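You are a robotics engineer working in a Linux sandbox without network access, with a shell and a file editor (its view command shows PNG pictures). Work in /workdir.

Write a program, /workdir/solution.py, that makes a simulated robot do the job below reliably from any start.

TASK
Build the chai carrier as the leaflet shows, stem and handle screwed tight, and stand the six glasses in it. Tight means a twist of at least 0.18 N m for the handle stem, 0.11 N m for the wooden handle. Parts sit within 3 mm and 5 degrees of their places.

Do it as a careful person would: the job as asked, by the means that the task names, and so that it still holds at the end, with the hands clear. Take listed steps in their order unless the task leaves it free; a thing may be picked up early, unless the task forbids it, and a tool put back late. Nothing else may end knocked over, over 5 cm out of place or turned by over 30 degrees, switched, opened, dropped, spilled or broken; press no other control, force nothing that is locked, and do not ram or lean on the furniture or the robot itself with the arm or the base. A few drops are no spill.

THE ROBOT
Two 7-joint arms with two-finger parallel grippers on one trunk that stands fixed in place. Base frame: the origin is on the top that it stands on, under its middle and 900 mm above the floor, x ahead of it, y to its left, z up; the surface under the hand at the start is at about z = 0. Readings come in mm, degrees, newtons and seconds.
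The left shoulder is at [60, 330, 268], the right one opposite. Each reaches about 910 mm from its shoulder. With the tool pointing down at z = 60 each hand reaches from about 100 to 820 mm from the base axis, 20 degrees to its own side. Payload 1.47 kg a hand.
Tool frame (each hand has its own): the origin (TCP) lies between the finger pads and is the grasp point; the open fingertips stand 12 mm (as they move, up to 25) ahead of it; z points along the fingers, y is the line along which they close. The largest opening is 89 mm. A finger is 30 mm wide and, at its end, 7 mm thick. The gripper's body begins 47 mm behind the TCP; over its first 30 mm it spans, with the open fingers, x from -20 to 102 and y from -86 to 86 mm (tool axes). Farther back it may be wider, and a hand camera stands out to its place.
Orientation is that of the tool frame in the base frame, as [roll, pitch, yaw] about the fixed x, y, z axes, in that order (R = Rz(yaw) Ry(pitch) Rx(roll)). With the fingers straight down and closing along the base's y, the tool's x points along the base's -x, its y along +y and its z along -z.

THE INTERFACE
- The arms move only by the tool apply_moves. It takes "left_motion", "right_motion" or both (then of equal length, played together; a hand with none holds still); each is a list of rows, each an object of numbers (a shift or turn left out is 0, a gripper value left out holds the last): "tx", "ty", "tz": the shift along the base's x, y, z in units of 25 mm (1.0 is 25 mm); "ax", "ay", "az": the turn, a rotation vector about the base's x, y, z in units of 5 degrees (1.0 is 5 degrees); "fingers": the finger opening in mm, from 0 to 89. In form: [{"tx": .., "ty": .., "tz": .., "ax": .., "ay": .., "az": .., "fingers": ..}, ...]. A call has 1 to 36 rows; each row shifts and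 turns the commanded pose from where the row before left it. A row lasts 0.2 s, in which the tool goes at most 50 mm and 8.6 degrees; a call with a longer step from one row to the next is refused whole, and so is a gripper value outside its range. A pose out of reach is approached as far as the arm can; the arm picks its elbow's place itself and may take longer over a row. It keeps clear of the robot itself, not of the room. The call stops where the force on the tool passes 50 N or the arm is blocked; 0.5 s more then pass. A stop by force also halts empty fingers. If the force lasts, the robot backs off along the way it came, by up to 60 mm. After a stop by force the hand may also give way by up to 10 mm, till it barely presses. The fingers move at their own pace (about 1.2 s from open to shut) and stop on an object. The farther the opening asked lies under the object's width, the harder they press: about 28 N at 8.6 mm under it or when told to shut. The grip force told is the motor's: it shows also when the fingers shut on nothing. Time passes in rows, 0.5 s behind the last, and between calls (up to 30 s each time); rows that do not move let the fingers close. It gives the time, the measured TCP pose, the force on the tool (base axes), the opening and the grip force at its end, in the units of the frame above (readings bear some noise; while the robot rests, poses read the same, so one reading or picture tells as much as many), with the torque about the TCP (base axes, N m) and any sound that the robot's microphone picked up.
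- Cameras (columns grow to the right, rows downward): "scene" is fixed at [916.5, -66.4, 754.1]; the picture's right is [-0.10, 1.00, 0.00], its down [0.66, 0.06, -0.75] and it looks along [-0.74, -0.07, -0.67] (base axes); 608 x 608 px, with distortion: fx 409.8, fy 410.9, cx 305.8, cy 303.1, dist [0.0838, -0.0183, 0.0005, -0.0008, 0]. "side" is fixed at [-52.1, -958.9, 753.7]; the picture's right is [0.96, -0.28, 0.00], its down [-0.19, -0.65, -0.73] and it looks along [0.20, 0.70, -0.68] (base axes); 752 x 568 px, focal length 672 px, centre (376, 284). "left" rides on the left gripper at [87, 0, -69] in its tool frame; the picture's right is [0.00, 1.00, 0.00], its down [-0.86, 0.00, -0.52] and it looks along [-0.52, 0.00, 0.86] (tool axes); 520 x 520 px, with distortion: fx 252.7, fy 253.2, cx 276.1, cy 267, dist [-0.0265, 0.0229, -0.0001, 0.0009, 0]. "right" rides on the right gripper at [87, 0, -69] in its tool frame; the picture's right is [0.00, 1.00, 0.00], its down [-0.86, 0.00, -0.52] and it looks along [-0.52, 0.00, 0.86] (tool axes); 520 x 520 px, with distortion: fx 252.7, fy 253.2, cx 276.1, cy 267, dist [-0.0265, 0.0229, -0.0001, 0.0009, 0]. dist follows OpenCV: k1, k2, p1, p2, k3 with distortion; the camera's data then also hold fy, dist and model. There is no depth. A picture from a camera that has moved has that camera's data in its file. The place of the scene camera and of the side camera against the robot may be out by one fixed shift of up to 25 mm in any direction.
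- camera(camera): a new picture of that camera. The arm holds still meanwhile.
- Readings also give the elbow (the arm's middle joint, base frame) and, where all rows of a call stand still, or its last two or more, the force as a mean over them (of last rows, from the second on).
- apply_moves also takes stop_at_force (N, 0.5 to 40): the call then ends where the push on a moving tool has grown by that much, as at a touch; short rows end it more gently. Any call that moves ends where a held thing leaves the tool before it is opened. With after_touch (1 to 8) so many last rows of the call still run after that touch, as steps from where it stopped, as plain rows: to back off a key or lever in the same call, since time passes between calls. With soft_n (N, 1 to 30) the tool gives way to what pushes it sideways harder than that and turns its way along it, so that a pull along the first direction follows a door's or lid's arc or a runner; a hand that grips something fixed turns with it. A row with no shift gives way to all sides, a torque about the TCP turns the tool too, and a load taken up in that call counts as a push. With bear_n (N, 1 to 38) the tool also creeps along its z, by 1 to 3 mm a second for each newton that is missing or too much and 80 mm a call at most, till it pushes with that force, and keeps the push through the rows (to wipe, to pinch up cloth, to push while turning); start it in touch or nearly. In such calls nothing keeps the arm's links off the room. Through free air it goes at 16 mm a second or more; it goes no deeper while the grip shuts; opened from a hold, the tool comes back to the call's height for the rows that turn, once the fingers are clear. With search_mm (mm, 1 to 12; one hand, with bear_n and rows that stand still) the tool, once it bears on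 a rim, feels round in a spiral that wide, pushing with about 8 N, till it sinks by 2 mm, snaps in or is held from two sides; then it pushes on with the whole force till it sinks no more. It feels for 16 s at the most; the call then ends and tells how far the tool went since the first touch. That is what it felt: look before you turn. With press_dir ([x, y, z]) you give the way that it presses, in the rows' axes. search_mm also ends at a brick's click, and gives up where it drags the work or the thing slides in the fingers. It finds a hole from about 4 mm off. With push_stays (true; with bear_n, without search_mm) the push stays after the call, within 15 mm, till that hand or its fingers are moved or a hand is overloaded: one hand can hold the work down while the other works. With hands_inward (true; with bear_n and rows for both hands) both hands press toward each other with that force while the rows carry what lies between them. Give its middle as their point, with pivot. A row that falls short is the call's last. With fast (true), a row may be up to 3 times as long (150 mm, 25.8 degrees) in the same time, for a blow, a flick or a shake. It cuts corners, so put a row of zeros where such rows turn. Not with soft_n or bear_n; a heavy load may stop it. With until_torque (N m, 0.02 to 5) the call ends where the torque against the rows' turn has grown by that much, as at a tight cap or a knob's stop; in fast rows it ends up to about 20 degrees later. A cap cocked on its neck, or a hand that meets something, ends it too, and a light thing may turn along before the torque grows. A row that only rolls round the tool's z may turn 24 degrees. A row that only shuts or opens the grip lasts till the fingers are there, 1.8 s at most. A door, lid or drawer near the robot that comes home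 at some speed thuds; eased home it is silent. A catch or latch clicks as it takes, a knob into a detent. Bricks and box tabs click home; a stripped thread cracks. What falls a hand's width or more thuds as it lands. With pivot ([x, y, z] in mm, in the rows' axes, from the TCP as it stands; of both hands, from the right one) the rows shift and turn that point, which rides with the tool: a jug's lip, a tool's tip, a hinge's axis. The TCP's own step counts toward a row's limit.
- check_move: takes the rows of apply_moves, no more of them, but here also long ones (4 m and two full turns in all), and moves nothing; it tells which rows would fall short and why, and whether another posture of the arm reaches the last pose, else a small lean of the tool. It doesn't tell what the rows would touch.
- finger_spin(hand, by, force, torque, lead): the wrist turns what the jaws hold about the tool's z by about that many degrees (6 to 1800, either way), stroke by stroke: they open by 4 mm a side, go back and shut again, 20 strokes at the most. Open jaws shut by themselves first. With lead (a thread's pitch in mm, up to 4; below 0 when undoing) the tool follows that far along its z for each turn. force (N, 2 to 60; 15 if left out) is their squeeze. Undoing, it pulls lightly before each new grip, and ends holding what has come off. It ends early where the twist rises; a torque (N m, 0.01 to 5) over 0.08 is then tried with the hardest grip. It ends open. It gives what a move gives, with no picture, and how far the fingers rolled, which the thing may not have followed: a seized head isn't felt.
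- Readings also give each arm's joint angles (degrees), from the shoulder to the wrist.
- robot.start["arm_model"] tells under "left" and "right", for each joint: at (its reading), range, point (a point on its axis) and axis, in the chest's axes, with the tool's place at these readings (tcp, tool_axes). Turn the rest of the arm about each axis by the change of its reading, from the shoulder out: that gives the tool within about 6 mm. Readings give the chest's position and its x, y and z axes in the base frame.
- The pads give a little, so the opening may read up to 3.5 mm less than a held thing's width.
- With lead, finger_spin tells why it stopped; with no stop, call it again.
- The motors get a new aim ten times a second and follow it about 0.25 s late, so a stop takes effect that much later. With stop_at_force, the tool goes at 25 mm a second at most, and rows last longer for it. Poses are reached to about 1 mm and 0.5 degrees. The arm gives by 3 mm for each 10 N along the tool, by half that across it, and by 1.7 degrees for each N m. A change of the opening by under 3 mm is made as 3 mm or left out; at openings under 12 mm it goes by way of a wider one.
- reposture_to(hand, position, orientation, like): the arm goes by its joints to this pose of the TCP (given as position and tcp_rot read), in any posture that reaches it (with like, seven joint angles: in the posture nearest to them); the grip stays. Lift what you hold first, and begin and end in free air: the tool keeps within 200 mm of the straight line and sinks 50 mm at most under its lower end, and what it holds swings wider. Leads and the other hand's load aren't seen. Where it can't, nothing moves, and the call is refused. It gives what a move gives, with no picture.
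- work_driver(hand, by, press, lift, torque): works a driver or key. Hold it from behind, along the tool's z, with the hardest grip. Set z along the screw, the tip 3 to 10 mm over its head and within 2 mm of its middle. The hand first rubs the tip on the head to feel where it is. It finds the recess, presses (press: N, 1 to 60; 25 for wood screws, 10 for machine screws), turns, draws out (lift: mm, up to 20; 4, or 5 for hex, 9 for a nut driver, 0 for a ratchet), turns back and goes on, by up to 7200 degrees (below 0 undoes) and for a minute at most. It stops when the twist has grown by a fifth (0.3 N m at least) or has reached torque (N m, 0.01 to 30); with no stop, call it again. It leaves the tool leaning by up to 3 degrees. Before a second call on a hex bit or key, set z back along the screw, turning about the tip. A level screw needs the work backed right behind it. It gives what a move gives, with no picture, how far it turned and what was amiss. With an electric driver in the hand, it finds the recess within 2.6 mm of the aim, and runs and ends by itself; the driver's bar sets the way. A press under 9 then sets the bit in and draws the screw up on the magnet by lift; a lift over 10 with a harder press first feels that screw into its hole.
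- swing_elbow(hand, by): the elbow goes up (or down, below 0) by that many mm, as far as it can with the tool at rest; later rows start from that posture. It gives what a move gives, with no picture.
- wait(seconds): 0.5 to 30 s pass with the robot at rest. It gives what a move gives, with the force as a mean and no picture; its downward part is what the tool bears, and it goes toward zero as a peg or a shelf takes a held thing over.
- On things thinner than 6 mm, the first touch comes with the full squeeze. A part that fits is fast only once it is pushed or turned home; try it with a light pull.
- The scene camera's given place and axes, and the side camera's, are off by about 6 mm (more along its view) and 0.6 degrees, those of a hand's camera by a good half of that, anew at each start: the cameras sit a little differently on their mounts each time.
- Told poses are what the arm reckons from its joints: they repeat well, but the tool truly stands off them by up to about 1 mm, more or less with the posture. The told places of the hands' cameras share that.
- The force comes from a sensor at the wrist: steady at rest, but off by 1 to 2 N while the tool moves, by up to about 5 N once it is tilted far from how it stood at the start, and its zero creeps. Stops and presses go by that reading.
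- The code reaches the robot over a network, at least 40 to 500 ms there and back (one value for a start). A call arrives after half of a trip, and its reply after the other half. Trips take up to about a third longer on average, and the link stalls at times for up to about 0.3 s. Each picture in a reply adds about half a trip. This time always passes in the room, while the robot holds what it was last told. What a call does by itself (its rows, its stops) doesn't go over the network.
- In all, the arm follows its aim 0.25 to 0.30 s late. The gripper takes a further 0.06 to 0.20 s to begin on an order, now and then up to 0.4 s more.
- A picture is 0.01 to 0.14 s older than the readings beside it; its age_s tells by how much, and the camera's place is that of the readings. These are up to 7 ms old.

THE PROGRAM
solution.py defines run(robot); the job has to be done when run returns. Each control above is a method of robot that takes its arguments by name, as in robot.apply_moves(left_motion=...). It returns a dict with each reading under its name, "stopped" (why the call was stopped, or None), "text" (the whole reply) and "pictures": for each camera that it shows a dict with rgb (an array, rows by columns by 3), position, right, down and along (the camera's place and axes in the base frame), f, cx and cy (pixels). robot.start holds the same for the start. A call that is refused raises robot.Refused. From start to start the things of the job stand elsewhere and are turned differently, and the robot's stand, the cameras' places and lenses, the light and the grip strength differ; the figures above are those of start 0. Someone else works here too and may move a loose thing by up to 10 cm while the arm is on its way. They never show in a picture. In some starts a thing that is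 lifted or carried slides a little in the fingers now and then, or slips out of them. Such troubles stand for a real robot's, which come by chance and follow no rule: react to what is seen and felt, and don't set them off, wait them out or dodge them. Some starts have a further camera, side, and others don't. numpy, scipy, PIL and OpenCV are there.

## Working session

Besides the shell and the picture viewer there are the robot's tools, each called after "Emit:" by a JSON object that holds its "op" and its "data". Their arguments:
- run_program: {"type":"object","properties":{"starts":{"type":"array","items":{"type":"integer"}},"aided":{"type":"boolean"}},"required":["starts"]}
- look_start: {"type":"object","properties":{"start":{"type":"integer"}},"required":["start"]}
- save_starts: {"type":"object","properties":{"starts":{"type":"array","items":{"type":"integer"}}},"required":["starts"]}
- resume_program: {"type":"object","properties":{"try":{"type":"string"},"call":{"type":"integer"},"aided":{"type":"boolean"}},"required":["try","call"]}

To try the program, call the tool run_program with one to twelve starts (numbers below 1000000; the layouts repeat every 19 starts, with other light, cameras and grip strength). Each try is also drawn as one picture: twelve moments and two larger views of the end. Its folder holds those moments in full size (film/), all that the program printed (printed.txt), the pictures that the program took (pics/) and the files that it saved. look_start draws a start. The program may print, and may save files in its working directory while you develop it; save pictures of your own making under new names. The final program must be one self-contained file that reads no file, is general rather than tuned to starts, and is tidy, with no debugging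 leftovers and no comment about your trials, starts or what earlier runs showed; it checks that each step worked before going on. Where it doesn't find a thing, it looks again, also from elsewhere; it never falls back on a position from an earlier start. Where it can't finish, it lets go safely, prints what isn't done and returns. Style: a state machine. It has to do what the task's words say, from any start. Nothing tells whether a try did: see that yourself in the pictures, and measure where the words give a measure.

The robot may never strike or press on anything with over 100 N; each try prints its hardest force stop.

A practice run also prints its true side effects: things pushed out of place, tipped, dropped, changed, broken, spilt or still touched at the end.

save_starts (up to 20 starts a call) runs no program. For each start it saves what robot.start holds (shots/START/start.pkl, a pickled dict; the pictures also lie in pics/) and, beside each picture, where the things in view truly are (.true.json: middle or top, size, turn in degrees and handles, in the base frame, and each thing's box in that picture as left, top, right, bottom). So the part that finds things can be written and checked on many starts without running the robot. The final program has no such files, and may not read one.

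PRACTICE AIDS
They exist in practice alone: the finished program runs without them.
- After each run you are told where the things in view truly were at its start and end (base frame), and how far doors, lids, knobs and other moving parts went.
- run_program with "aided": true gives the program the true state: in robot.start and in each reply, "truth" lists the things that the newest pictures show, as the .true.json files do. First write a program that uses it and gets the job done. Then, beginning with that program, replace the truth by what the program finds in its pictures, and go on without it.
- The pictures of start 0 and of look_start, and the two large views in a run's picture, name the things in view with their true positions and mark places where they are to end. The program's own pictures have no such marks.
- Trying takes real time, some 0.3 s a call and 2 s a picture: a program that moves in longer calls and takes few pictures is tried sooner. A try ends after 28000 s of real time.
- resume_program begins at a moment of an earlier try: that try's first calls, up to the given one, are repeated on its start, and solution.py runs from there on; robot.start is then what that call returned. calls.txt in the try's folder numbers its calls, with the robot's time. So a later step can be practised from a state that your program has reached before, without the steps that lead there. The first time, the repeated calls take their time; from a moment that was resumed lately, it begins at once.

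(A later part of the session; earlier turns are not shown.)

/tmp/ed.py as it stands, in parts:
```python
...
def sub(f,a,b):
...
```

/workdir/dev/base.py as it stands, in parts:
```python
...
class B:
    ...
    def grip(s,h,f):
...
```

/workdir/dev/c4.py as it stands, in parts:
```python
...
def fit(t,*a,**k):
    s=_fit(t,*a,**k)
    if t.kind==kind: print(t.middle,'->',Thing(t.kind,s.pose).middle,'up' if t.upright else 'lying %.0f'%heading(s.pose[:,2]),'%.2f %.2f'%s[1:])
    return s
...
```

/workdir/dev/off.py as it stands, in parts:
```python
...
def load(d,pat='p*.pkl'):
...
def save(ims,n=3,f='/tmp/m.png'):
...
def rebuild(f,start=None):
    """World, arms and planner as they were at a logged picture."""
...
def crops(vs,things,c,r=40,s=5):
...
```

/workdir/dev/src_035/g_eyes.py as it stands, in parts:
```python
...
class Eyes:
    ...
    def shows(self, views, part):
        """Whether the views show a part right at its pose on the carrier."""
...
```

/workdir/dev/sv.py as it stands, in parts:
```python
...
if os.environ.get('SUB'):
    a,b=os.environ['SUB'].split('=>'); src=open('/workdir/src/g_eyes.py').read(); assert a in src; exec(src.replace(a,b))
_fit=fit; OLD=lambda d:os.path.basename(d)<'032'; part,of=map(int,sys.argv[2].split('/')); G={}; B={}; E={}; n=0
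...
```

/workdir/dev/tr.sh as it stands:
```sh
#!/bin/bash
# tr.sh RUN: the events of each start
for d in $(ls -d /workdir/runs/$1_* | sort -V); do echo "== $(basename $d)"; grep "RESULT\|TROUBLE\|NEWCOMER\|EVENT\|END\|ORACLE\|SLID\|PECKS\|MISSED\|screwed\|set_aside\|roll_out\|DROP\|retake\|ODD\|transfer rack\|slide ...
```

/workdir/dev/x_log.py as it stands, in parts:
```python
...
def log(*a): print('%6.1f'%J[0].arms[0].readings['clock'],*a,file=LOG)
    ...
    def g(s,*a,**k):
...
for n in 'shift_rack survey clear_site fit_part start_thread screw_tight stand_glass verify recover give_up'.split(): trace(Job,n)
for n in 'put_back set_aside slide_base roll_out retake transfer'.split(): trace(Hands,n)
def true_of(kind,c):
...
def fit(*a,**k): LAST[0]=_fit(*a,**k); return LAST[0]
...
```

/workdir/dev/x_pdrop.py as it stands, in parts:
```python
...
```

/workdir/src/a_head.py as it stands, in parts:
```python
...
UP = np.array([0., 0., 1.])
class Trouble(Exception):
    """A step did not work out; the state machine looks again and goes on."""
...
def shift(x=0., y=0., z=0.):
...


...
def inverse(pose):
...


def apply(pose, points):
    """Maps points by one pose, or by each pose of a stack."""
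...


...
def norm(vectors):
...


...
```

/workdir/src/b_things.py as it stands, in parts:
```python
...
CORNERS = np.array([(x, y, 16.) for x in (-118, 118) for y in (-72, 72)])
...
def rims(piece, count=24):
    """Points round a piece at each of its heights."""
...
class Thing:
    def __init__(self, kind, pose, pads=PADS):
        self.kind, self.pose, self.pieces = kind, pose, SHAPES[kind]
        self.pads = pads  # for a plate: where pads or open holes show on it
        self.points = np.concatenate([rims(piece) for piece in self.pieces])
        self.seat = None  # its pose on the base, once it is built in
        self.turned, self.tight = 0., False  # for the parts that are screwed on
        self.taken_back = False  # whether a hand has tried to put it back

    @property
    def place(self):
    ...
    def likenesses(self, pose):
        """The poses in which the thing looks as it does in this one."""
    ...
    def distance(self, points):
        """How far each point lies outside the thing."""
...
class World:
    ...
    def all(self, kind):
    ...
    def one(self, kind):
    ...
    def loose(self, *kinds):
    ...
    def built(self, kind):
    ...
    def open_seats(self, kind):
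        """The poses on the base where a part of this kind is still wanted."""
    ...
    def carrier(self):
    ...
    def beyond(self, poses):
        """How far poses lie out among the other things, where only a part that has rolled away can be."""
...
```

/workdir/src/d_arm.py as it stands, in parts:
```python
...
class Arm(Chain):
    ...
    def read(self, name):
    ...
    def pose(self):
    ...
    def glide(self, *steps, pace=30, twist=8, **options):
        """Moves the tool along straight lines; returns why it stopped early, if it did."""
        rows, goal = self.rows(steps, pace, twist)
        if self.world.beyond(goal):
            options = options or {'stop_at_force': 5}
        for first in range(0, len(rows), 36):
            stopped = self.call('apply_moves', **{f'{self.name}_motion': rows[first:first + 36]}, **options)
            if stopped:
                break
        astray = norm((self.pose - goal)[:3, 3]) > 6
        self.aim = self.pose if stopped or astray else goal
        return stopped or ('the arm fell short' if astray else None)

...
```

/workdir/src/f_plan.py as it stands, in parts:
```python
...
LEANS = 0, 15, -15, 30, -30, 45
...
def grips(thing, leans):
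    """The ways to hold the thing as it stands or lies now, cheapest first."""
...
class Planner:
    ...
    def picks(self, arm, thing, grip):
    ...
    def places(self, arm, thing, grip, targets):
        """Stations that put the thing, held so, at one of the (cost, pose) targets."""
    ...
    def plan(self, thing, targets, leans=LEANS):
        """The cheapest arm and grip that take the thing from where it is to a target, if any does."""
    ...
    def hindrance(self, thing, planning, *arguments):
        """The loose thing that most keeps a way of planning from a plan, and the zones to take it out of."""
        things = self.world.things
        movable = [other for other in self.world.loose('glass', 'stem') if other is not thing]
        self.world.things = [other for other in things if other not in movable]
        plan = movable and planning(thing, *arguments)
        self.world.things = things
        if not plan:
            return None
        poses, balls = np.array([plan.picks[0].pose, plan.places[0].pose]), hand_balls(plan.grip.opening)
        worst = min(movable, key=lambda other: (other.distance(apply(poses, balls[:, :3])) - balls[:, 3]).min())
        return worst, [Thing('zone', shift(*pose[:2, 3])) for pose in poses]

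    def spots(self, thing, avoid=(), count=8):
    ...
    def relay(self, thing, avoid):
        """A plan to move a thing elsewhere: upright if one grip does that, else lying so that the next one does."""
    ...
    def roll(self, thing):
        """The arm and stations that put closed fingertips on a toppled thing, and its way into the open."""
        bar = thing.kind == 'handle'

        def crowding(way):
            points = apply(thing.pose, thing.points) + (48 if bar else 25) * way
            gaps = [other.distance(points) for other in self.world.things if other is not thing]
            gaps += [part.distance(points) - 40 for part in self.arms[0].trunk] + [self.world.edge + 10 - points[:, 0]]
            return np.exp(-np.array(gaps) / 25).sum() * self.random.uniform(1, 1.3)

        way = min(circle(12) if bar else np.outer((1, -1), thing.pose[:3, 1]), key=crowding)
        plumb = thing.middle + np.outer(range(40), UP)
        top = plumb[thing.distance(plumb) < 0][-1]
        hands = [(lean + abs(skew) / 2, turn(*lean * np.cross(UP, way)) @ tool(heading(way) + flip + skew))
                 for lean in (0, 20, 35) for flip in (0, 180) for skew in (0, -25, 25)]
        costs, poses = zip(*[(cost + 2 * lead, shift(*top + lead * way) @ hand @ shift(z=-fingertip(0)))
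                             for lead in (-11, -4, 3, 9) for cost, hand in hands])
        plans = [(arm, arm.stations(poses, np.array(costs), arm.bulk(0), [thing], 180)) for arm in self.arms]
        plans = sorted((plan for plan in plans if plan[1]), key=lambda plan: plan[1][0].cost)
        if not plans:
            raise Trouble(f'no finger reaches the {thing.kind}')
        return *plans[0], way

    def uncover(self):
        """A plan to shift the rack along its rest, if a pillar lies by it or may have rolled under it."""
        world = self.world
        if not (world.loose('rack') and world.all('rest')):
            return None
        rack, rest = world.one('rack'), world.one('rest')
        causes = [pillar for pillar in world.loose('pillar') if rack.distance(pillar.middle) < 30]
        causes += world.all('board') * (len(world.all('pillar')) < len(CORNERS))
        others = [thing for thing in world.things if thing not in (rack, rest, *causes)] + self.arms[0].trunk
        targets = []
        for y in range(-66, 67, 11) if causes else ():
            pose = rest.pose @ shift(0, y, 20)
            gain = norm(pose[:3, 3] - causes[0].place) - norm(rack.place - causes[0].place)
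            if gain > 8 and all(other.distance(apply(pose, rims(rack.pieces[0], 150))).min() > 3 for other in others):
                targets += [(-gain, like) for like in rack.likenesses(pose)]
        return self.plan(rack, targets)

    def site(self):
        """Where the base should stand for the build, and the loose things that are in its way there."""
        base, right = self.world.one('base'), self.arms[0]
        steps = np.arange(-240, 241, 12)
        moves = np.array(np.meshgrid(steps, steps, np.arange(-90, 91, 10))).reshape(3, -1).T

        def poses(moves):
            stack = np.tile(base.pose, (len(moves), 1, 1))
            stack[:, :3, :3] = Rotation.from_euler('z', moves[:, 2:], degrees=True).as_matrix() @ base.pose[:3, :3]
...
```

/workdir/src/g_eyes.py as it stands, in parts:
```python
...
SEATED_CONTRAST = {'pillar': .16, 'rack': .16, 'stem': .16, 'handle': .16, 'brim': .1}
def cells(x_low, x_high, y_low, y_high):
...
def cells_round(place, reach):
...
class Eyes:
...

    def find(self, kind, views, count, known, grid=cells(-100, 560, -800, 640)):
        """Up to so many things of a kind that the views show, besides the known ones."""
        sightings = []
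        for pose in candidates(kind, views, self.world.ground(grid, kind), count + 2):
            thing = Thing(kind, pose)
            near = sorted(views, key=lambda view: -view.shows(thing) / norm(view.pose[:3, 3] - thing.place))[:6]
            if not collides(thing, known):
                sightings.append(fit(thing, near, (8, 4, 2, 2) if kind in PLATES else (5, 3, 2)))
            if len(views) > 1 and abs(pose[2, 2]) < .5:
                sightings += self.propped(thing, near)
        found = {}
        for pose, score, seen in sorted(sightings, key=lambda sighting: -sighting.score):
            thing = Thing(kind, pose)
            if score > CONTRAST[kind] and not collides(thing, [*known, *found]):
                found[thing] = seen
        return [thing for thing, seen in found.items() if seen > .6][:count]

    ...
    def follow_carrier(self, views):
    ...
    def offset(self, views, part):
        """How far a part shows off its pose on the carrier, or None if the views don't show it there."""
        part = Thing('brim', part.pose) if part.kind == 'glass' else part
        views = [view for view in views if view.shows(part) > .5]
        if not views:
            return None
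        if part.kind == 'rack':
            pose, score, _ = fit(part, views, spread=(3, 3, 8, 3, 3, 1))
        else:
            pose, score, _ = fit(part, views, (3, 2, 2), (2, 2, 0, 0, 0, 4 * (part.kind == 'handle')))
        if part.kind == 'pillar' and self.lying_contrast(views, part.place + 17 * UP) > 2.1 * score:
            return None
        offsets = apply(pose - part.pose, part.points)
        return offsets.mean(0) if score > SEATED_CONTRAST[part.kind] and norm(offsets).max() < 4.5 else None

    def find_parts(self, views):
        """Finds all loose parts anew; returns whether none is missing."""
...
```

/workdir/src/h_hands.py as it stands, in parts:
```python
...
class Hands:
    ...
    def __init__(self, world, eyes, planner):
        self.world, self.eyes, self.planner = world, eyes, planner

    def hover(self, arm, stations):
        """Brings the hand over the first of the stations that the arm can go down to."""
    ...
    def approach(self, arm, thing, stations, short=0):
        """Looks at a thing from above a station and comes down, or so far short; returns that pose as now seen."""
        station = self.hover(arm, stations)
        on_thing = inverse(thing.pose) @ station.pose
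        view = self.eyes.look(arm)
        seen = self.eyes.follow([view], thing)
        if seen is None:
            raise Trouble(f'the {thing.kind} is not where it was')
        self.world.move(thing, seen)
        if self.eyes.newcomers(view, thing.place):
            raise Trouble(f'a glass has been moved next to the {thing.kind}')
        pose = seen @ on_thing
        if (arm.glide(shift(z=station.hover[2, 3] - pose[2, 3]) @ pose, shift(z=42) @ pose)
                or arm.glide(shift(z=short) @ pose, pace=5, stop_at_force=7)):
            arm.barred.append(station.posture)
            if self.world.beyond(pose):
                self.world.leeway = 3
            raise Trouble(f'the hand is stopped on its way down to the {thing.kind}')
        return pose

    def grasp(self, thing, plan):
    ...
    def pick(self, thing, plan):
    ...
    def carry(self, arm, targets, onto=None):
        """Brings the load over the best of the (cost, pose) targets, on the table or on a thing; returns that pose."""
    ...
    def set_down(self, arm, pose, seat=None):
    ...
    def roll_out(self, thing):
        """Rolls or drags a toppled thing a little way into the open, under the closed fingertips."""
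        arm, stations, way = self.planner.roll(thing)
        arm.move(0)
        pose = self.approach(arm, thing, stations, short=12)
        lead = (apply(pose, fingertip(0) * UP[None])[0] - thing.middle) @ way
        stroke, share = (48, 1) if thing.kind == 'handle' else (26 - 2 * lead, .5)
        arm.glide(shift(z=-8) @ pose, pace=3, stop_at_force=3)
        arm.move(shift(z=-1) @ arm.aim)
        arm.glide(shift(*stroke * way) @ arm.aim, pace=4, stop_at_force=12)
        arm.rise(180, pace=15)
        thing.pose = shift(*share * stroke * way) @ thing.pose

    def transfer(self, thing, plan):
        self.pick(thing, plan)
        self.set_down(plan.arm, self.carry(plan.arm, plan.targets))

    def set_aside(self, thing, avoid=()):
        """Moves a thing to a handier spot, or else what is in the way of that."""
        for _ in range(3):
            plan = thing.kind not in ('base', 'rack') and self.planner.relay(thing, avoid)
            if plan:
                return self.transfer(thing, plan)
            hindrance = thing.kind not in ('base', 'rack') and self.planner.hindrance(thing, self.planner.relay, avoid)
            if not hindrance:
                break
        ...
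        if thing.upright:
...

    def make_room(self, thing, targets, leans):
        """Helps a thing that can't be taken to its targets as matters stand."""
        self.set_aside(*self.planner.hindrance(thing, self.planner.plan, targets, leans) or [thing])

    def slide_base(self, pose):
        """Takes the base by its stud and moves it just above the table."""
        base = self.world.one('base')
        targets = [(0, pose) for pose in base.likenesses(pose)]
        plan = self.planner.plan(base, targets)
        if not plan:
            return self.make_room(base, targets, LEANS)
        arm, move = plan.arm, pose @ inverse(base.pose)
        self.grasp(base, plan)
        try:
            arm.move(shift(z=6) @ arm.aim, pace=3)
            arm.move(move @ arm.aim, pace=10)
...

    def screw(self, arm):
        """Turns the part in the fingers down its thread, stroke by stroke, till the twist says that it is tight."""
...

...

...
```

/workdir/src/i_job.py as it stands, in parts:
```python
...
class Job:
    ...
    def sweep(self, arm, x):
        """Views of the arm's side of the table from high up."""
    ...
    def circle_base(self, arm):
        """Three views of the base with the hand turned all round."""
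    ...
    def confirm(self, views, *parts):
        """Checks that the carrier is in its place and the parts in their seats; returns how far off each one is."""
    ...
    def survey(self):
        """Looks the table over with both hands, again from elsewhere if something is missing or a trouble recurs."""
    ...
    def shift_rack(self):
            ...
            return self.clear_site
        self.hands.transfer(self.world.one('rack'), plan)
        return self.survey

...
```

```bash
cd /workdir; export OMP_NUM_THREADS=1 OPENBLAS_NUM_THREADS=1; cat > /tmp/f.py <<'E'
exec(open('/workdir/dev/off.py').read())
fs=sorted(glob.glob('/workdir/runs/055_start275/p*.pkl')); 
for T0 in 520,700,900:
    f=[f for f in fs if pickle.load(open(f,'rb'))['clock']>T0][0]
    w,arms,pl,p=rebuild('055_start275/'+os.path.basename(f)[:4]); pil=w.loose('pillar')[0]; base=w.one('base')
    T=[(0,base.pose@q) for s in w.open_seats('pillar') for q in pil.likenesses(s)]
    print(pil.middle,pil.pose[:3,2],[ (round(g.cost),a.name) for g in grips(pil,LEANS) for a in arms if pl.picks(a,pil,g)])
    a=pl.plan(pil,T); b=pl.relay(pil,()); h=pl.hindrance(pil,pl.plan,T,LEANS); h2=pl.hindrance(pil,pl.relay,())
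    print(a and a.cost,b and b.cost,h and (h[0].kind,h[0].place,[z.place for z in h[1]]),h2 and (h2[0].place,[z.place for z in h2[1]]))
E
python /tmp/f.py
```

```text
[ 537.5 -564.6    7. ] [0.8 0.6 0. ] [(8, 'right'), (8, 'right'), (15, 'right'), (22, 'right'), (22, 'right'), (30, 'right'), (30, 'right'), (32, 'right'), (35, 'right'), (35, 'right'), (40, 'right'), (45, 'right'), (45, 'right'), (50, 'right'), (50, 'right')]
None 74.50365201662447 ('stem', array([ 152.4, -103.9,    0. ]), [array([ 532.9, -567.9,    0. ]), array([ 162.8, -202.2,    0. ])]) (array([254.2,  70.3,   0. ]), [array([ 529.1, -570.6,    0. ]), array([265.2,  39. ,   0. ])])
[ 537.5 -564.6    7. ] [0.8 0.6 0. ] [(8, 'right'), (8, 'right'), (15, 'right'), (22, 'right'), (22, 'right'), (30, 'right'), (30, 'right'), (32, 'right'), (35, 'right'), (35, 'right'), (40, 'right'), (45, 'right'), (45, 'right'), (50, 'right'), (50, 'right')]
None 69.42935086770296 ('glass', array([140.,  45.,   0.]), [array([ 532.9, -567.9,    0. ]), array([ 162.8, -202.2,    0. ])]) (array([254.2,  70.3,   0. ]), [array([ 529.1, -570.6,    0. ]), array([265.2,  39. ,   0. ])])
[ 537.5 -564.6    7. ] [0.8 0.6 0. ] [(8, 'right'), (8, 'right'), (15, 'right'), (22, 'right'), (22, 'right'), (30, 'right'), (30, 'right'), (32, 'right'), (35, 'right'), (35, 'right'), (40, 'right'), (45, 'right'), (45, 'right'), (50, 'right'), (50, 'right')]
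None 74.54212586206917 ('glass', array([140., -30.,   0.]), [array([ 532.9, -567.9,    0. ]), array([ 162.8, -202.2,    0. ])]) (array([254.2,  70.3,   0. ]), [array([ 529.1, -570.6,    0. ]), array([265.2,  39. ,   0. ])])
```

```bash
cd /workdir; export OMP_NUM_THREADS=1 OPENBLAS_NUM_THREADS=1; python - <<'E'
exec(open('/tmp/ed.py').read())
# 1: the rack is slid, not carried
s=open('/workdir/src/f_plan.py').read(); a=s.index('    def uncover(self):'); b=s.index('    def site(self):')
s=s[:a]+'''    def uncover(self):
        """A plan to shift the rack along its rest, if a pillar lies by it or may have rolled under it."""
        world = self.world
        if not (world.loose('rack') and world.all('rest')):
            return None
        rack, rest = world.one('rack'), world.one('rest')
        causes = [pillar for pillar in world.loose('pillar') if rack.distance(pillar.middle) < 30]
        causes += world.all('board') * (len(world.all('pillar')) < len(CORNERS))
        others = [thing for thing in world.things if thing not in (rack, rest, *causes)] + self.arms[0].trunk
        targets = []
        for y in range(-120, 121, 10) if causes else ():
            moved = Thing('rack', rack.pose @ shift(y=y))
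            gain = norm(moved.place - causes[0].place) - norm(rack.place - causes[0].place)
            gap = min(other.distance(apply(moved.pose, rims(rack.pieces[0], 150))).min() for other in others)
            if gain > 15 and gap > 10 and norm((moved.place - rest.place)[:2]) < 65:
                targets.append((-gain, moved.pose))
        return self.plan(rack, targets)

'''+s[b:]; open('/workdir/src/f_plan.py','w').write(s)
sub('h_hands.py','''    def transfer(self, thing, plan):
        self.pick(thing, plan)
        self.set_down(plan.arm, self.carry(plan.arm, plan.targets))

''','')
sub('h_hands.py','''                return self.transfer(thing, plan)
''','''                self.pick(thing, plan)
                self.set_down(plan.arm, self.carry(plan.arm, plan.targets))
                return
''')
sub('h_hands.py','''    def slide_base(self, pose):
        """Takes the base by its stud and moves it just above the table."""
        base = self.world.one('base')
        targets = [(0, pose) for pose in base.likenesses(pose)]
        plan = self.planner.plan(base, targets)
        if not plan:
            return self.make_room(base, targets, LEANS)
        arm, move = plan.arm, pose @ inverse(base.pose)
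        self.grasp(base, plan)
        try:
''','''    def slide(self, plate, plan, pose):
        """Moves the base or the rack to a pose nearby, just above what it stands on."""
        arm, move = plan.arm, pose @ inverse(plate.pose)
        self.grasp(plate, plan)
        try:
''')
sub('h_hands.py','''    def screw(self, arm):''','''    def slide_base(self, pose):
        base = self.world.one('base')
        targets = [(0, pose) for pose in base.likenesses(pose)]
        plan = self.planner.plan(base, targets)
        if plan:
            self.slide(base, plan, pose)
        else:
            self.make_room(base, targets, LEANS)

    def screw(self, arm):''')
sub('i_job.py','''        self.hands.transfer(self.world.one('rack'), plan)
''','''        self.hands.slide(self.world.one('rack'), plan, plan.places[0].pose @ inverse(plan.grip.pose))
''')
# 2: a place that a survey has confirmed is trusted
sub('h_hands.py','''        self.world, self.eyes, self.planner = world, eyes, planner
''','''        self.world, self.eyes, self.planner = world, eyes, planner
        self.unseen = []  # places where a thing did not show from close by
''')
sub('h_hands.py','''        if seen is None:
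            raise Trouble(f'the {thing.kind} is not where it was')
''','''        if seen is None and any(norm(thing.middle - place) < 5 for place in self.unseen):
            seen = thing.pose  # a new survey has found it there all the same: glare or a finger hides it
        if seen is None:
            self.unseen.append(thing.middle)
            raise Trouble(f'the {thing.kind} is not where it was')
''')
# 3: no endless shuffling
sub('h_hands.py','''        """Helps a thing that can't be taken to its targets as matters stand."""
        self.set_aside(*self.planner.hindrance(thing, self.planner.plan, targets, leans) or [thing])
''','''        """Helps a thing that can't be taken to its targets; a toppled one and what hinders it are moved by turns."""
        thing.helps += 1
        hindrance = (thing.upright or thing.helps % 2) and self.planner.hindrance(thing, self.planner.plan, targets, leans)
        self.set_aside(*hindrance or [thing])
''')
sub('h_hands.py','''        thing.helps += 1
        hindrance = (thing.upright or thing.helps % 2) and self.planner.hindrance(thing, self.planner.plan, targets, leans)
        self.set_aside(*hindrance or [thing])
''','''        planner, thing.helped = self.planner, thing.helped + 1
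        hindrance = (thing.upright or thing.helped % 2) and planner.hindrance(thing, planner.plan, targets, leans)
        self.set_aside(*hindrance or [thing])
''')
sub('b_things.py','''        self.taken_back = False  # whether a hand has tried to put it back
''','''        self.taken_back = False  # whether a hand has tried to put it back
        self.helped = 0  # how often room has been made for it
''')
sub('f_plan.py','''        return worst, [Thing('zone', shift(*pose[:2, 3])) for pose in poses]
''','''        return worst, [Thing('zone', shift(*(pose @ shift(z=-back))[:2, 3])) for pose in poses for back in (0, 130)]
''')
# 5, 6, 7
sub('h_hands.py','(26 - 2 * lead, .5)','(20 - 2 * lead, .5)')
sub('f_plan.py','for lead in (-11, -4, 3, 9)','for lead in (-11, -4, 2, 6)')
sub('g_eyes.py','cells(-100, 560, -800, 640)','cells(-100, 640, -800, 640)')
sub('d_arm.py','''        if self.world.beyond(goal):
''','''        if self.world.beyond(goal) and goal is not self.aim:
''')
E
cat > /tmp/f.py <<'E'
exec(open('/workdir/dev/off.py').read())
fs=sorted(glob.glob('/workdir/runs/055_start278/p*sweep.pkl')); ks=[int(os.path.basename(f)[1:4]) for f in fs if 645<pickle.load(open(f,'rb'))['clock']<735]; print(ks)
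for last,n in (ks[5],6),(ks[-1],6),(ks[5],1),(ks[4],1):
    w,e,vs=survey('055_start278',last,n); e.follow_carrier(vs); b=w.one('base')
    for c in CORNERS:
        t=Thing('pillar',b.pose@shift(*c-10*UP)); us=[v for v in vs if v.shows(t)>.5]
        if not us: continue
        s=fit(t,us,(3,2,2),(2,2,0,0,0,0)); f=e.find('pillar',us,1,[],cells_round(t.place,48))
        print(n,t.place,len(us),'%.2f'%s.score,(s.pose-t.pose)[:2,3],[(p.place-t.place,p.upright,round(fit(p,us,()).score,2)) for p in f])
    if n>1: print(e.find_parts(vs),[t.middle for t in w.loose('pillar')])
E
python /tmp/f.py
```

```text
[63, 64, 65, 66, 67, 68, 69, 70, 71, 72, 73, 74]
6 [ 344.1 -318.4    6. ] 4 0.57 [-0.1  0.2] [(array([-0.3,  0.6, -0. ]), np.True_, np.float64(0.58))]
6 [ 200.1 -318.2    6. ] 4 0.49 [3.7 2.4] [(array([ 3.6,  6.9, 10. ]), np.True_, np.float64(0.61))]
6 [344.5 -82.4   6. ] 4 0.55 [0.2 0.6] [(array([ 0.1,  0.6, -0. ]), np.True_, np.float64(0.55))]
6 [200.5 -82.2   6. ] 4 0.00 [0. 0.] []
False []
6 [ 344.1 -318.3    6. ] 5 0.60 [0.1 0.5] [(array([ 0.2,  0.5, -0. ]), np.True_, np.float64(0.61))]
6 [ 200.1 -318.2    6. ] 4 0.51 [4.4 3.6] [(array([ 4.,  8., 10.]), np.True_, np.float64(0.63))]
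6 [344.3 -82.3   6. ] 4 0.67 [1.1 1.3] [(array([ 1.4,  0.9, -0. ]), np.True_, np.float64(0.66))]
6 [200.3 -82.2   6. ] 4 0.00 [0. 0.] []
True [array([ 576.9, -283.1,    7. ])]
1 [ 343.8 -318.7    6. ] 1 0.54 [-0.6  0.3] [(array([-0.6,  0.6, -0. ]), np.True_, np.float64(0.54))]
1 [ 199.8 -318.7    6. ] 1 0.70 [1.8 2.4] [(array([ 2.1,  2.8, -0. ]), np.True_, np.float64(0.71))]
1 [344.  -82.7   6. ] 1 0.63 [0.5 0.5] [(array([ 0.8,  0.9, -0. ]), np.True_, np.float64(0.63))]
1 [200.  -82.7   6. ] 1 0.00 [0. 0.] []
1 [ 343.7 -318.7    6. ] 1 0.65 [-0.3  0.3] [(array([ 1.4,  0.9, -0. ]), np.True_, np.float64(0.63))]
1 [ 199.7 -318.6    6. ] 1 0.62 [1.3 6.5] [(array([ 1.2,  8.8, -0. ]), np.True_, np.float64(0.77))]
1 [343.9 -82.7   6. ] 1 0.57 [-0.5 -0.3] [(array([-0.6, -0.5, -0. ]), np.True_, np.float64(0.57))]
1 [199.9 -82.6   6. ] 1 0.00 [0. 0.] []
```

```bash
cd /workdir; python - <<'E'
import glob,re,numpy as np
O=[]
for f in glob.glob('/workdir/runs/0[45]*/log.txt'):
    for l in open(f):
        m=re.search(r'shows pillar\[.*?\] True score (\S+) \[(.*?)\] true-est \[(.*?)\]',l)
        if m:
            o=np.array(m[2].split(),float); t=np.array(m[3].split(),float); O.append((np.hypot(*o[:2]).round(1),float(m[1]),t[2],f[14:26]))
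o=np.array([x[0] for x in O]); print(len(o),np.percentile(o,[50,90,99,99.8])); print(sorted(O)[-12:])
E
```

```text
403 [ 0.6   10.84  55.752 74.768]
[(np.float64(47.4), 0.21, np.float64(-0.0), '054_start268'), (np.float64(47.7), 0.14, np.float64(-0.0), '055_start278'), (np.float64(49.4), 0.1, np.float64(0.0), '055_start276'), (np.float64(50.5), 0.14, np.float64(0.0), '053_start272'), (np.float64(50.7), 0.62, np.float64(-0.0), '054_start268'), (np.float64(52.3), 0.13, np.float64(-0.0), '053_start262'), (np.float64(53.4), 0.08, np.float64(-0.0), '054_start268'), (np.float64(55.8), 0.3, np.float64(-0.0), '053_start271'), (np.float64(58.6), 0.24, np.float64(0.0), '053_start268'), (np.float64(72.1), 0.17, np.float64(-0.0), '055_start275'), (np.float64(73.2), 0.14, np.float64(0.0), '055_start279'), (np.float64(81.2), 0.21, np.float64(0.0), '053_start272')]
```

```bash
cd /workdir; export OMP_NUM_THREADS=1 OPENBLAS_NUM_THREADS=1; cat > /tmp/f.py <<'E'
exec(open('/workdir/dev/off.py').read())
R={}
for d in sorted(glob.glob('/workdir/runs/'+sys.argv[1])):
    run=d.split('/')[-1]; num=lambda f:int(os.path.basename(f)[1:4])
    jobs=[(num(f),3) for f in sorted(glob.glob(d+'/p*circle_base.pkl'))[6:][2::3]]+[(num(f),1) for f in sorted(glob.glob(d+'/p*confirm.pkl'))[:4]]
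    sw=[num(f) for f in sorted(glob.glob(d+'/p*sweep.pkl')) if num(f)>12]; jobs+=[(k,6) for k in sw if k+1 not in sw and k-5 in sw][:3]
    for k,n in jobs:
        w,e,vs=survey(run,k,n)
        if w.built('rack') or not w.built('pillar') or not e.follow_carrier(vs): continue
        T=[t for v in vs for t in v.truth if t.kind=='pillar']
        for t in w.built('pillar'):
            us=[v for v in vs if v.shows(t)>.5]
            if not us or not any(norm(u.middle-t.middle)<3.5 for u in T): continue
            s=fit(t,us,(3,2,2),(2,2,0,0,0,0)); f=[p for p in e.find('pillar',us,1,[],cells_round(t.place,48)) if p.upright and 4<norm(p.place-t.place)<25]
            R.setdefault(min(len(us),2),[]).append((round(norm((s.pose-t.pose)[:2,3]),1),round(fit(f[0],us,()).score/s.score,2) if f else 0,round(s.score,2)))
for n,r in R.items(): r=np.array(r); print(n,len(r),'off',np.sort(r[:,0])[-5:].tolist(),'ratio',r[np.argsort(r[:,1])[-5:]].tolist())
E
(timeout 500 python /tmp/f.py '04[1-4]_*' > /tmp/o1 2>&1 &); timeout 500 python /tmp/f.py '0[35][1-6]_*2[0-7]?' ; sleep 15; cat /tmp/o1
```

```text
1 193 off [1.9, 2.0, 2.1, 2.3, 2.7] ratio [[1.4, 1.09, 0.4], [0.9, 1.3, 0.35], [1.0, 1.3, 0.34], [2.3, 1.33, 0.28], [2.1, 1.49, 0.28]]
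2 128 off [1.4, 1.4, 1.5, 1.5, 1.8] ratio [[0.3, 0.0, 0.53], [0.8, 0.0, 0.55], [0.1, 0.0, 0.48], [1.1, 0.0, 0.64], [1.4, 1.01, 0.44]]
```

```bash
cd /workdir; export OMP_NUM_THREADS=1 OPENBLAS_NUM_THREADS=1; cat /tmp/o1; python - <<'E'
exec(open('/tmp/ed.py').read())
sub('g_eyes.py','''        offsets = apply(pose - part.pose, part.points)
        return offsets.mean(0) if score > SEATED_CONTRAST[part.kind] and norm(offsets).max() < 4.5 else None
''','''        offsets, limit = apply(pose - part.pose, part.points), 3 if part.kind == 'pillar' else 4.5
        return offsets.mean(0) if score > SEATED_CONTRAST[part.kind] and norm(offsets).max() < limit else None
''')
E
sed -i "s/retake transfer'/retake slide'/" dev/x_log.py; sed -i 's/transfer rack/slide rack/' dev/tr.sh; sed -i 's/>1300/>1500/' dev/x_pdrop.py; awk 'length>120{print FILENAME": "FNR}' src/*.py; ./build.sh dev/x_log.py dev/x_pdrop.py
```

```text
1916 solution.py
```

Emit:
{"op": "run_program", "data": {"starts": [273,274,275,276,278,280], "aided": true}}

```text
start 273: the program ran to its end; ended at 1130 s after 564 calls; force stops 0; side effects: none; picture: runs/056_start273/film.png
truly, at the start (base frame, mm): carrier base middle [304.0, -204.0, 39.0], turned -90.0 degrees; glass rack middle [253.0, -496.0, 23.0], turned -89.0 degrees; brass pillar middle [429.0, -380.0, 36.0], turned 90.0 degrees; brass pillar middle [429.0, -420.0, 36.0], turned 90.0 degrees; brass pillar middle [429.0, -460.0, 36.0], turned 90.0 degrees; brass pillar middle [429.0, -500.0, 36.0], turned 90.0 degrees; chai glass middle [376.0, 26.0, 43.0], turned 98.0 degrees; chai glass middle [116.0, -120.0, 43.0], turned -78.0 degrees; chai glass middle [126.0, -10.0, 43.0], turned 55.0 degrees; chai glass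 middle [249.0, 268.0, 43.0], turned 177.0 degrees; chai glass middle [332.0, 161.0, 43.0], turned -165.0 degrees; chai glass middle [257.0, 49.0, 43.0], turned 62.0 degrees; handle stem middle [21.0, -158.0, 13.0], turned 122.0 degrees; wooden handle middle [429.0, -552.0, 32.0], turned 0.0 degrees; leaflet middle [579.0, -73.0, 133.0], turned -82.0 degrees; spray bottle trigger middle [767.0, -94.0, 225.0], turned to -0.0 degrees (shut 0.0, open 20.0)
truly, at the end (base frame, mm): carrier base middle [304.0, -204.0, 39.0], turned -90.0 degrees; glass rack middle [253.0, -496.0, 23.0], turned -89.0 degrees; brass pillar middle [376.0, -323.0, 36.0], turned 168.0 degrees; brass pillar middle [509.0, -372.0, 7.0], turned 37.0 degrees; brass pillar middle [377.0, -87.0, 36.0], turned 20.0 degrees; brass pillar middle [798.0, -623.0, 7.0], turned 158.0 degrees; chai glass middle [376.0, 26.0, 43.0], turned 98.0 degrees; chai glass middle [116.0, -120.0, 43.0], turned -78.0 degrees; chai glass middle [126.0, -10.0, 43.0], turned 55.0 degrees; chai glass middle [249.0, 268.0, 43.0], turned 177.0 degrees; chai glass middle [332.0, 161.0, 43.0], turned -165.0 degrees; chai glass middle [257.0, 49.0, 43.0], turned 62.0 degrees; handle stem middle [139.0, 105.0, 45.0], turned 52.0 degrees; wooden handle middle [429.0, -552.0, 32.0], turned 0.0 degrees; watering can middle [668.0, -427.0, 105.0], turned 160.0 degrees; parts board middle [429.0, -470.0, 12.0], turned -90.0 degrees
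truly, parts that move: spray bottle trigger turns from 0 (shut) to 20 (open) degrees: -0 at the start, -0 to -0 on the way, -0 at the end
Not done: pillar (2), rack (1), stem (1), glass (6), handle (1), tightening the stem, tightening the handle
Last troubles: the hand is stopped on its way down to the pillar; the hand is stopped on its way down to the pillar; the hand is stopped on its way down to the pillar
troubles 10

start 274: the program ran to its end; ended at 656 s after 315 calls; force stops 0; side effects: none; picture: runs/056_start274/film.png
truly, at the start (base frame, mm): carrier base middle [262.0, -197.0, 39.0], turned -91.0 degrees; glass rack middle [225.0, -536.0, 23.0], turned -110.0 degrees; brass pillar middle [429.0, -380.0, 36.0], turned 90.0 degrees; brass pillar middle [429.0, -420.0, 36.0], turned 90.0 degrees; brass pillar middle [429.0, -460.0, 36.0], turned 90.0 degrees; brass pillar middle [429.0, -500.0, 36.0], turned 90.0 degrees; chai glass middle [175.0, 13.0, 43.0], turned -138.0 degrees; chai glass middle [304.0, 78.0, 43.0], turned -4.0 degrees; chai glass middle [422.0, -223.0, 43.0], turned -162.0 degrees; chai glass middle [349.0, -11.0, 43.0], turned 175.0 degrees; chai glass middle [414.0, 116.0, 43.0], turned 106.0 degrees; chai glass middle [366.0, 257.0, 43.0], turned 54.0 degrees; handle stem middle [206.0, 193.0, 13.0], turned -179.0 degrees; wooden handle middle [429.0, -552.0, 32.0], turned 0.0 degrees; leaflet middle [594.0, -58.0, 133.0], turned -92.0 degrees; parts board middle [429.0, -470.0, 12.0], turned -90.0 degrees
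truly, at the end (base frame, mm): carrier base middle [309.0, -240.0, 39.0], turned -93.0 degrees; glass rack middle [225.0, -536.0, 23.0], turned -110.0 degrees; brass pillar middle [244.0, -118.0, 36.0], turned 173.0 degrees; brass pillar middle [375.0, -362.0, 36.0], turned 95.0 degrees; brass pillar middle [231.0, -355.0, 36.0], turned 18.0 degrees; brass pillar middle [388.0, -127.0, 36.0], turned -173.0 degrees; chai glass middle [175.0, 13.0, 43.0], turned -138.0 degrees; chai glass middle [304.0, 78.0, 43.0], turned -4.0 degrees; chai glass middle [422.0, -223.0, 43.0], turned -162.0 degrees; chai glass middle [349.0, -11.0, 43.0], turned 175.0 degrees; chai glass middle [414.0, 116.0, 43.0], turned 106.0 degrees; chai glass middle [366.0, 257.0, 43.0], turned 54.0 degrees; handle stem middle [108.0, -89.0, 45.0], turned -8.0 degrees; wooden handle middle [429.0, -552.0, 32.0], turned 0.0 degrees; plate rest middle [225.0, -536.0, 10.0], turned -110.0 degrees; parts board middle [429.0, -470.0, 12.0], turned -90.0 degrees
truly, parts that move: spray bottle trigger turns from 0 (shut) to 20 (open) degrees: -0 at the start, -0 to -0 on the way, -0 at the end
troubles 3

start 275: the program ran to its end; ended at 645 s after 341 calls; force stops 0; side effects: none; picture: runs/056_start275/film.png
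truly, at the start (base frame, mm): carrier base middle [258.0, -252.0, 39.0], turned 179.0 degrees; glass rack middle [221.0, -543.0, 23.0], turned -100.0 degrees; brass pillar middle [429.0, -380.0, 36.0], turned 90.0 degrees; brass pillar middle [429.0, -420.0, 36.0], turned 90.0 degrees; brass pillar middle [429.0, -460.0, 36.0], turned 90.0 degrees; brass pillar middle [429.0, -500.0, 36.0], turned 90.0 degrees; chai glass middle [132.0, 160.0, 43.0], turned 144.0 degrees; chai glass middle [306.0, -88.0, 43.0], turned -178.0 degrees; chai glass middle [389.0, 22.0, 43.0], turned 69.0 degrees; chai glass middle [254.0, 70.0, 43.0], turned 167.0 degrees; chai glass middle [406.0, 233.0, 43.0], turned 172.0 degrees; chai glass middle [108.0, -1.0, 43.0], turned 133.0 degrees; handle stem middle [213.0, -114.0, 13.0], turned -14.0 degrees; wooden handle middle [429.0, -552.0, 32.0], turned 0.0 degrees; leaflet middle [578.0, -67.0, 133.0], turned -94.0 degrees; parts board middle [429.0, -470.0, 12.0], turned -90.0 degrees
truly, at the end (base frame, mm): carrier base middle [292.0, -252.0, 39.0], turned -160.0 degrees; glass rack middle [221.0, -543.0, 23.0], turned -100.0 degrees; brass pillar middle [379.0, -145.0, 36.0], turned 146.0 degrees; brass pillar middle [157.0, -224.0, 36.0], turned 32.0 degrees; brass pillar middle [206.0, -359.0, 36.0], turned 65.0 degrees; brass pillar middle [427.0, -280.0, 36.0], turned 83.0 degrees; chai glass middle [132.0, 160.0, 43.0], turned 144.0 degrees; chai glass middle [306.0, -88.0, 43.0], turned -178.0 degrees; chai glass middle [389.0, 22.0, 43.0], turned 69.0 degrees; chai glass middle [254.0, 70.0, 43.0], turned 167.0 degrees; chai glass middle [406.0, 233.0, 43.0], turned 172.0 degrees; chai glass middle [108.0, -1.0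, 43.0], turned 133.0 degrees; handle stem middle [154.0, -104.0, 45.0], turned -54.0 degrees; wooden handle middle [429.0, -552.0, 32.0], turned 0.0 degrees; plate rest middle [221.0, -543.0, 10.0], turned -100.0 degrees; parts board middle [429.0, -470.0, 12.0], turned -90.0 degrees
truly, parts that move: spray bottle trigger turns from 0 (shut) to 20 (open) degrees: -0 at the start, -0 to -0 on the way, -0 at the end
troubles 3

start 276: the program ran to its end; ended at 652 s after 365 calls; force stops 0; side effects: none; picture: runs/056_start276/film.png
truly, at the start (base frame, mm): carrier base middle [245.0, -251.0, 39.0], turned -89.0 degrees; glass rack middle [153.0, -533.0, 23.0], turned -87.0 degrees; brass pillar middle [379.0, -430.0, 36.0], turned 90.0 degrees; brass pillar middle [379.0, -470.0, 36.0], turned 90.0 degrees; brass pillar middle [379.0, -510.0, 36.0], turned 90.0 degrees; brass pillar middle [379.0, -550.0, 36.0], turned 90.0 degrees; chai glass middle [232.0, 11.0, 43.0], turned -42.0 degrees; chai glass middle [317.0, 198.0, 43.0], turned 148.0 degrees; chai glass middle [335.0, -54.0, 43.0], turned 69.0 degrees; chai glass middle [327.0, 75.0, 43.0], turned 12.0 degrees; chai glass middle [16.0, -144.0, 43.0], turned 111.0 degrees; chai glass middle [108.0, 115.0, 43.0], turned -52.0 degrees; handle stem middle [174.0, 214.0, 13.0], turned -34.0 degrees; wooden handle middle [379.0, -602.0, 32.0], turned 0.0 degrees; leaflet middle [544.0, -35.0, 133.0], turned -87.0 degrees; spray bottle trigger middle [718.0, -144.0, 225.0], turned to -0.0 degrees (shut 0.0, open 20.0)
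truly, at the end (base frame, mm): carrier base middle [293.0, -215.0, 39.0], turned -99.0 degrees; glass rack middle [91.0, -534.0, 23.0], turned -90.0 degrees; brass pillar middle [383.0, -109.0, 36.0], turned 160.0 degrees; brass pillar middle [347.0, -342.0, 36.0], turned 96.0 degrees; brass pillar middle [241.0, -87.0, 36.0], turned 26.0 degrees; brass pillar middle [204.0, -320.0, 36.0], turned 174.0 degrees; chai glass middle [232.0, 11.0, 43.0], turned -42.0 degrees; chai glass middle [317.0, 198.0, 43.0], turned 148.0 degrees; chai glass middle [335.0, -54.0, 43.0], turned 69.0 degrees; chai glass middle [327.0, 75.0, 43.0], turned 12.0 degrees; chai glass middle [16.0, -144.0, 43.0], turned 111.0 degrees; chai glass middle [108.0, 115.0, 43.0], turned -52.0 degrees; handle stem middle [140.0, -60.0, 45.0], turned -26.0 degrees; wooden handle middle [380.0, -601.0, 32.0], turned 0.0 degrees; leaflet middle [544.0, -35.0, 133.0], turned -87.0 degrees; spray bottle trigger middle [718.0, -144.0, 225.0], turned to -0.0 degrees (shut 0.0, open 20.0)
truly, parts that move: spray bottle trigger turns from 0 (shut) to 20 (open) degrees: -0 at the start, -0 to -0 on the way, -0 at the end
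troubles 2

start 278: the program ran to its end; ended at 534 s after 281 calls; force stops 0; side effects: none; picture: runs/056_start278/film.png
truly, at the start (base frame, mm): carrier base middle [274.0, -200.0, 39.0], turned -90.0 degrees; glass rack middle [268.0, -524.0, 23.0], turned -79.0 degrees; brass pillar middle [429.0, -380.0, 36.0], turned 90.0 degrees; brass pillar middle [429.0, -420.0, 36.0], turned 90.0 degrees; brass pillar middle [429.0, -460.0, 36.0], turned 90.0 degrees; brass pillar middle [429.0, -500.0, 36.0], turned 90.0 degrees; chai glass middle [313.0, 267.0, 43.0], turned -5.0 degrees; chai glass middle [80.0, -85.0, 43.0], turned -47.0 degrees; chai glass middle [224.0, 102.0, 43.0], turned -76.0 degrees; chai glass middle [422.0, -269.0, 43.0], turned 34.0 degrees; chai glass middle [355.0, 33.0, 43.0], turned -130.0 degrees; chai glass middle [141.0, 61.0, 43.0], turned -80.0 degrees; handle stem middle [148.0, -223.0, 13.0], turned -125.0 degrees; wooden handle middle [429.0, -552.0, 32.0], turned 0.0 degrees; leaflet middle [592.0, -50.0, 133.0], turned -89.0 degrees; plate rest middle [268.0, -524.0, 10.0], turned -79.0 degrees
truly, at the end (base frame, mm): carrier base middle [272.0, -200.0, 39.0], turned -90.0 degrees; glass rack middle [268.0, -524.0, 23.0], turned -79.0 degrees; brass pillar middle [199.0, -318.0, 36.0], turned 65.0 degrees; brass pillar middle [344.0, -83.0, 36.0], turned 27.0 degrees; brass pillar middle [343.0, -318.0, 36.0], turned 152.0 degrees; brass pillar middle [200.0, -82.0, 36.0], turned -173.0 degrees; chai glass middle [313.0, 267.0, 43.0], turned -5.0 degrees; chai glass middle [80.0, -85.0, 43.0], turned -47.0 degrees; chai glass middle [224.0, 102.0, 43.0], turned -76.0 degrees;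 chai glass middle [422.0, -269.0, 43.0], turned 34.0 degrees; chai glass middle [355.0, 33.0, 43.0], turned -130.0 degrees; chai glass middle [141.0, 61.0, 43.0], turned -80.0 degrees; handle stem middle [215.0, 1.0, 45.0], turned -38.0 degrees; wooden handle middle [428.0, -552.0, 32.0], turned 1.0 degrees; plate rest middle [268.0, -524.0, 10.0], turned -79.0 degrees; parts board middle [427.0, -470.0, 12.0], turned -89.0 degrees
truly, parts that move: spray bottle trigger turns from 0 (shut) to 20 (open) degrees: -0 at the start, -0 to -0 on the way, -0 at the end
troubles 2

start 280: the program ran to its end; ended at 592 s after 271 calls; force stops 0; side effects: none; picture: runs/056_start280/film.png
truly, at the start (base frame, mm): carrier base middle [276.0, -99.0, 39.0], turned -92.0 degrees; glass rack middle [262.0, -394.0, 23.0], turned -98.0 degrees; brass pillar middle [429.0, -280.0, 36.0], turned 90.0 degrees; brass pillar middle [429.0, -320.0, 36.0], turned 90.0 degrees; brass pillar middle [429.0, -360.0, 36.0], turned 90.0 degrees; brass pillar middle [429.0, -400.0, 36.0], turned 90.0 degrees; chai glass middle [333.0, 246.0, 43.0], turned 14.0 degrees; chai glass middle [193.0, 105.0, 43.0], turned 94.0 degrees; chai glass middle [406.0, 115.0, 43.0], turned -90.0 degrees; chai glass middle [420.0, -127.0, 43.0], turned 14.0 degrees; chai glass middle [422.0, 255.0, 43.0], turned 99.0 degrees; chai glass middle [109.0, 84.0, 43.0], turned -90.0 degrees; handle stem middle [113.0, -85.0, 13.0], turned -94.0 degrees; wooden handle middle [429.0, -452.0, 32.0], turned 0.0 degrees; watering can middle [650.0, -320.0, 105.0], turned 160.0 degrees; leaflet middle [593.0, 65.0, 133.0], turned -87.0 degrees
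truly, at the end (base frame, mm): carrier base middle [275.0, -99.0, 39.0], turned -92.0 degrees; glass rack middle [262.0, -394.0, 23.0], turned -98.0 degrees; brass pillar middle [199.0, -215.0, 36.0], turned -138.0 degrees; brass pillar middle [343.0, -219.0, 36.0], turned 119.0 degrees; brass pillar middle [351.0, 16.0, 36.0], turned 58.0 degrees; brass pillar middle [207.0, 21.0, 36.0], turned 54.0 degrees; chai glass middle [333.0, 246.0, 43.0], turned 14.0 degrees; chai glass middle [193.0, 105.0, 43.0], turned 94.0 degrees; chai glass middle [406.0, 115.0, 43.0], turned -90.0 degrees; chai glass middle [420.0, -127.0, 43.0], turned 14.0 degrees; chai glass middle [422.0, 255.0, 43.0], turned 99.0 degrees; chai glass middle [109.0, 84.0, 43.0], turned -90.0 degrees; handle stem middle [306.0, 121.0, 45.0], turned -116.0 degrees; wooden handle middle [429.0, -452.0, 32.0], turned 0.0 degrees; leaflet middle [593.0, 65.0, 133.0], turned -87.0 degrees
truly, parts that move: spray bottle trigger turns from 0 (shut) to 20 (open) degrees: -0 at the start, -0 to -0 on the way, -0 at the end
troubles 2
```

```bash
cd /workdir; ls runs | tail -7 | tr '\n' ' '; wc -l solution.py; grep "TROUBLE\|EVENT\|set_aside\|roll_out\|DROP\|slide rack\|grasp p" runs/056_start273/log.txt | grep -v "picture\|injected" | sed -n '/DROP/,$p' | cut -c1-130; echo; grep "slide rack" runs/056_*/log.txt | cut -c1-140
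```

```text
055_start280 056_start273 056_start274 056_start275 056_start276 056_start278 056_start280 1916 solution.py
 184.8 DROP pillar[ 430. -420.   36.] h 41
 229.8 grasp pillar[ 431. -460.   36.] plan(28,right,g0)
 273.4 grasp pillar[ 431. -500.   36.] plan(24,right,g0)
 289.2 DROP pillar[ 430. -500.   36.] h 57
 378.4 grasp pillar[ 497. -356.   36.] plan(50,right,g15)
 400.7 TROUBLE in grasp : the hand is stopped on its way down to the pillar
 447.9 grasp pillar[ 496. -354.   36.] plan(52,right,g15)
 468.5 TROUBLE in grasp : the hand is stopped on its way down to the pillar
 563.8 grasp pillar[ 497. -355.   36.] plan(53,right,g15)
 588.0 TROUBLE in grasp : the hand is stopped on its way down to the pillar
 682.7 grasp pillar[ 497. -355.   36.] plan(53,right,g15)
 701.1 TROUBLE in grasp : the pillar is not where it was
 738.9 grasp pillar[ 494. -352.   36.] plan(53,right,g15)
 762.6 TROUBLE in grasp : the hand is stopped on its way down to the pillar
 855.8 grasp pillar[ 497. -355.   36.] plan(51,right,g15)
 878.2 TROUBLE in grasp : the hand is stopped on its way down to the pillar
 972.4 grasp pillar[ 497. -356.   36.] plan(53,right,g15)
 998.5 TROUBLE in grasp : the hand is stopped on its way down to the pillar
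1091.3 grasp pillar[ 498. -357.   36.] plan(53,right,g15)
1118.1 TROUBLE in grasp : the hand is stopped on its way down to the pillar

runs/056_start276/log.txt: 429.0 slide rack[ 154. -532.   23.] plan(-24,right,g12) [  94.2 -535.4   20. ]
```

```bash
cd /workdir; awk '$1>430' runs/056_start273/moves.txt | grep "stopped" | sed 's/ T \[[^]]*\]//' | cut -c1-190; rm -rf dev/src_056; cp -r src dev/src_056
```

```text
 468.5 apply_moves right 10 {'stop_at_force': 5} [ 496.2 -354.2  133.3] w 27.9 F [-0.4  0.4 -0.7] q [ -24.3   -4.9   24.   142.8  -14.8   31.2 -127.2] stopped in row 9 (right hand): the forc
 588.0 apply_moves right 12 {'stop_at_force': 5} [ 496.3 -356.   178.1] w 27.9 F [-0.2  0.1  0.1] q [ -32.3  -13.1   30.2  142.5    3.7   34.5 -165.6] stopped in row 10 (right hand): the for
 762.6 apply_moves right 10 {'stop_at_force': 5} [ 494.6 -352.1  181.3] w 27.9 F [-0.2  0.5  0.2] q [ -8.9 -10.    2.1 139.3  16.7  41.1 123.9] stopped in row 8 (right hand): the force on th
 878.2 apply_moves right 10 {'stop_at_force': 5} [ 495.2 -358.4  172.4] w 27.9 F [0.  0.8 0.7] q [  -0.7   -9.6    0.   140.9  -14.9   37.5 -132. ] stopped in row 8 (right hand): the force o
 998.5 apply_moves right 10 {'stop_at_force': 5} [ 497.1 -355.9  174. ] w 27.9 F [0.3 0.5 0.4] q [ 12.7  -9.4 -19.7 139.6  11.9  38.9 127.2] stopped in row 8 (right hand): the force on the t
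1118.1 apply_moves right 9 {'stop_at_force': 7} [ 498.3 -359.4   65.3] w 27.9 F [0.  0.7 0.5] q [ -14.8    5.8   10.3  145.8  -26.6   16.3 -131.2] stopped in row 9 (right hand): the force on
```

```bash
cd /workdir; export OMP_NUM_THREADS=1 OPENBLAS_NUM_THREADS=1; cat > /tmp/f.py <<'E'
exec(open('/workdir/dev/off.py').read())
fs=sorted(glob.glob('/workdir/runs/056_start273/p*grasp.pkl')); f=[f for f in fs if pickle.load(open(f,'rb'))['clock']>378][0]; k=int(os.path.basename(f)[1:4]); print(k)
w,e,vs=survey('056_start273',k,7); c=(505,-365,10)
print([ (t.middle,t.pose[:3,2]) for t in vs[-1].truth if t.kind=='pillar' and t.place[0]>480])
_fit=fit; S=[]
def fit(*a,**k): s=_fit(*a,**k); S.append((Thing(a[0].kind,s.pose),s)); return s
e.find('pillar',vs[:6],2,w.carrier())
for t,s in S:
    if norm(t.middle-c)<70: print(t.middle,t.pose[:3,2],'%.2f %.2f'%s[1:])
save(crops(vs,w.loose('pillar'),c,45,3),4)
E
python /tmp/f.py
```

```text
42
[(array([ 509., -372.,    7.]), array([0.8, 0.6, 0. ])), (array([ 798., -623.,    7.]), array([-0.9,  0.4,  0. ]))]
[ 514.8 -379.5    7. ] [-0.6  0.8  0. ] 0.57 1.00
[ 505.5 -366.3    7. ] [-0.6  0.8  0. ] 0.47 1.00
```

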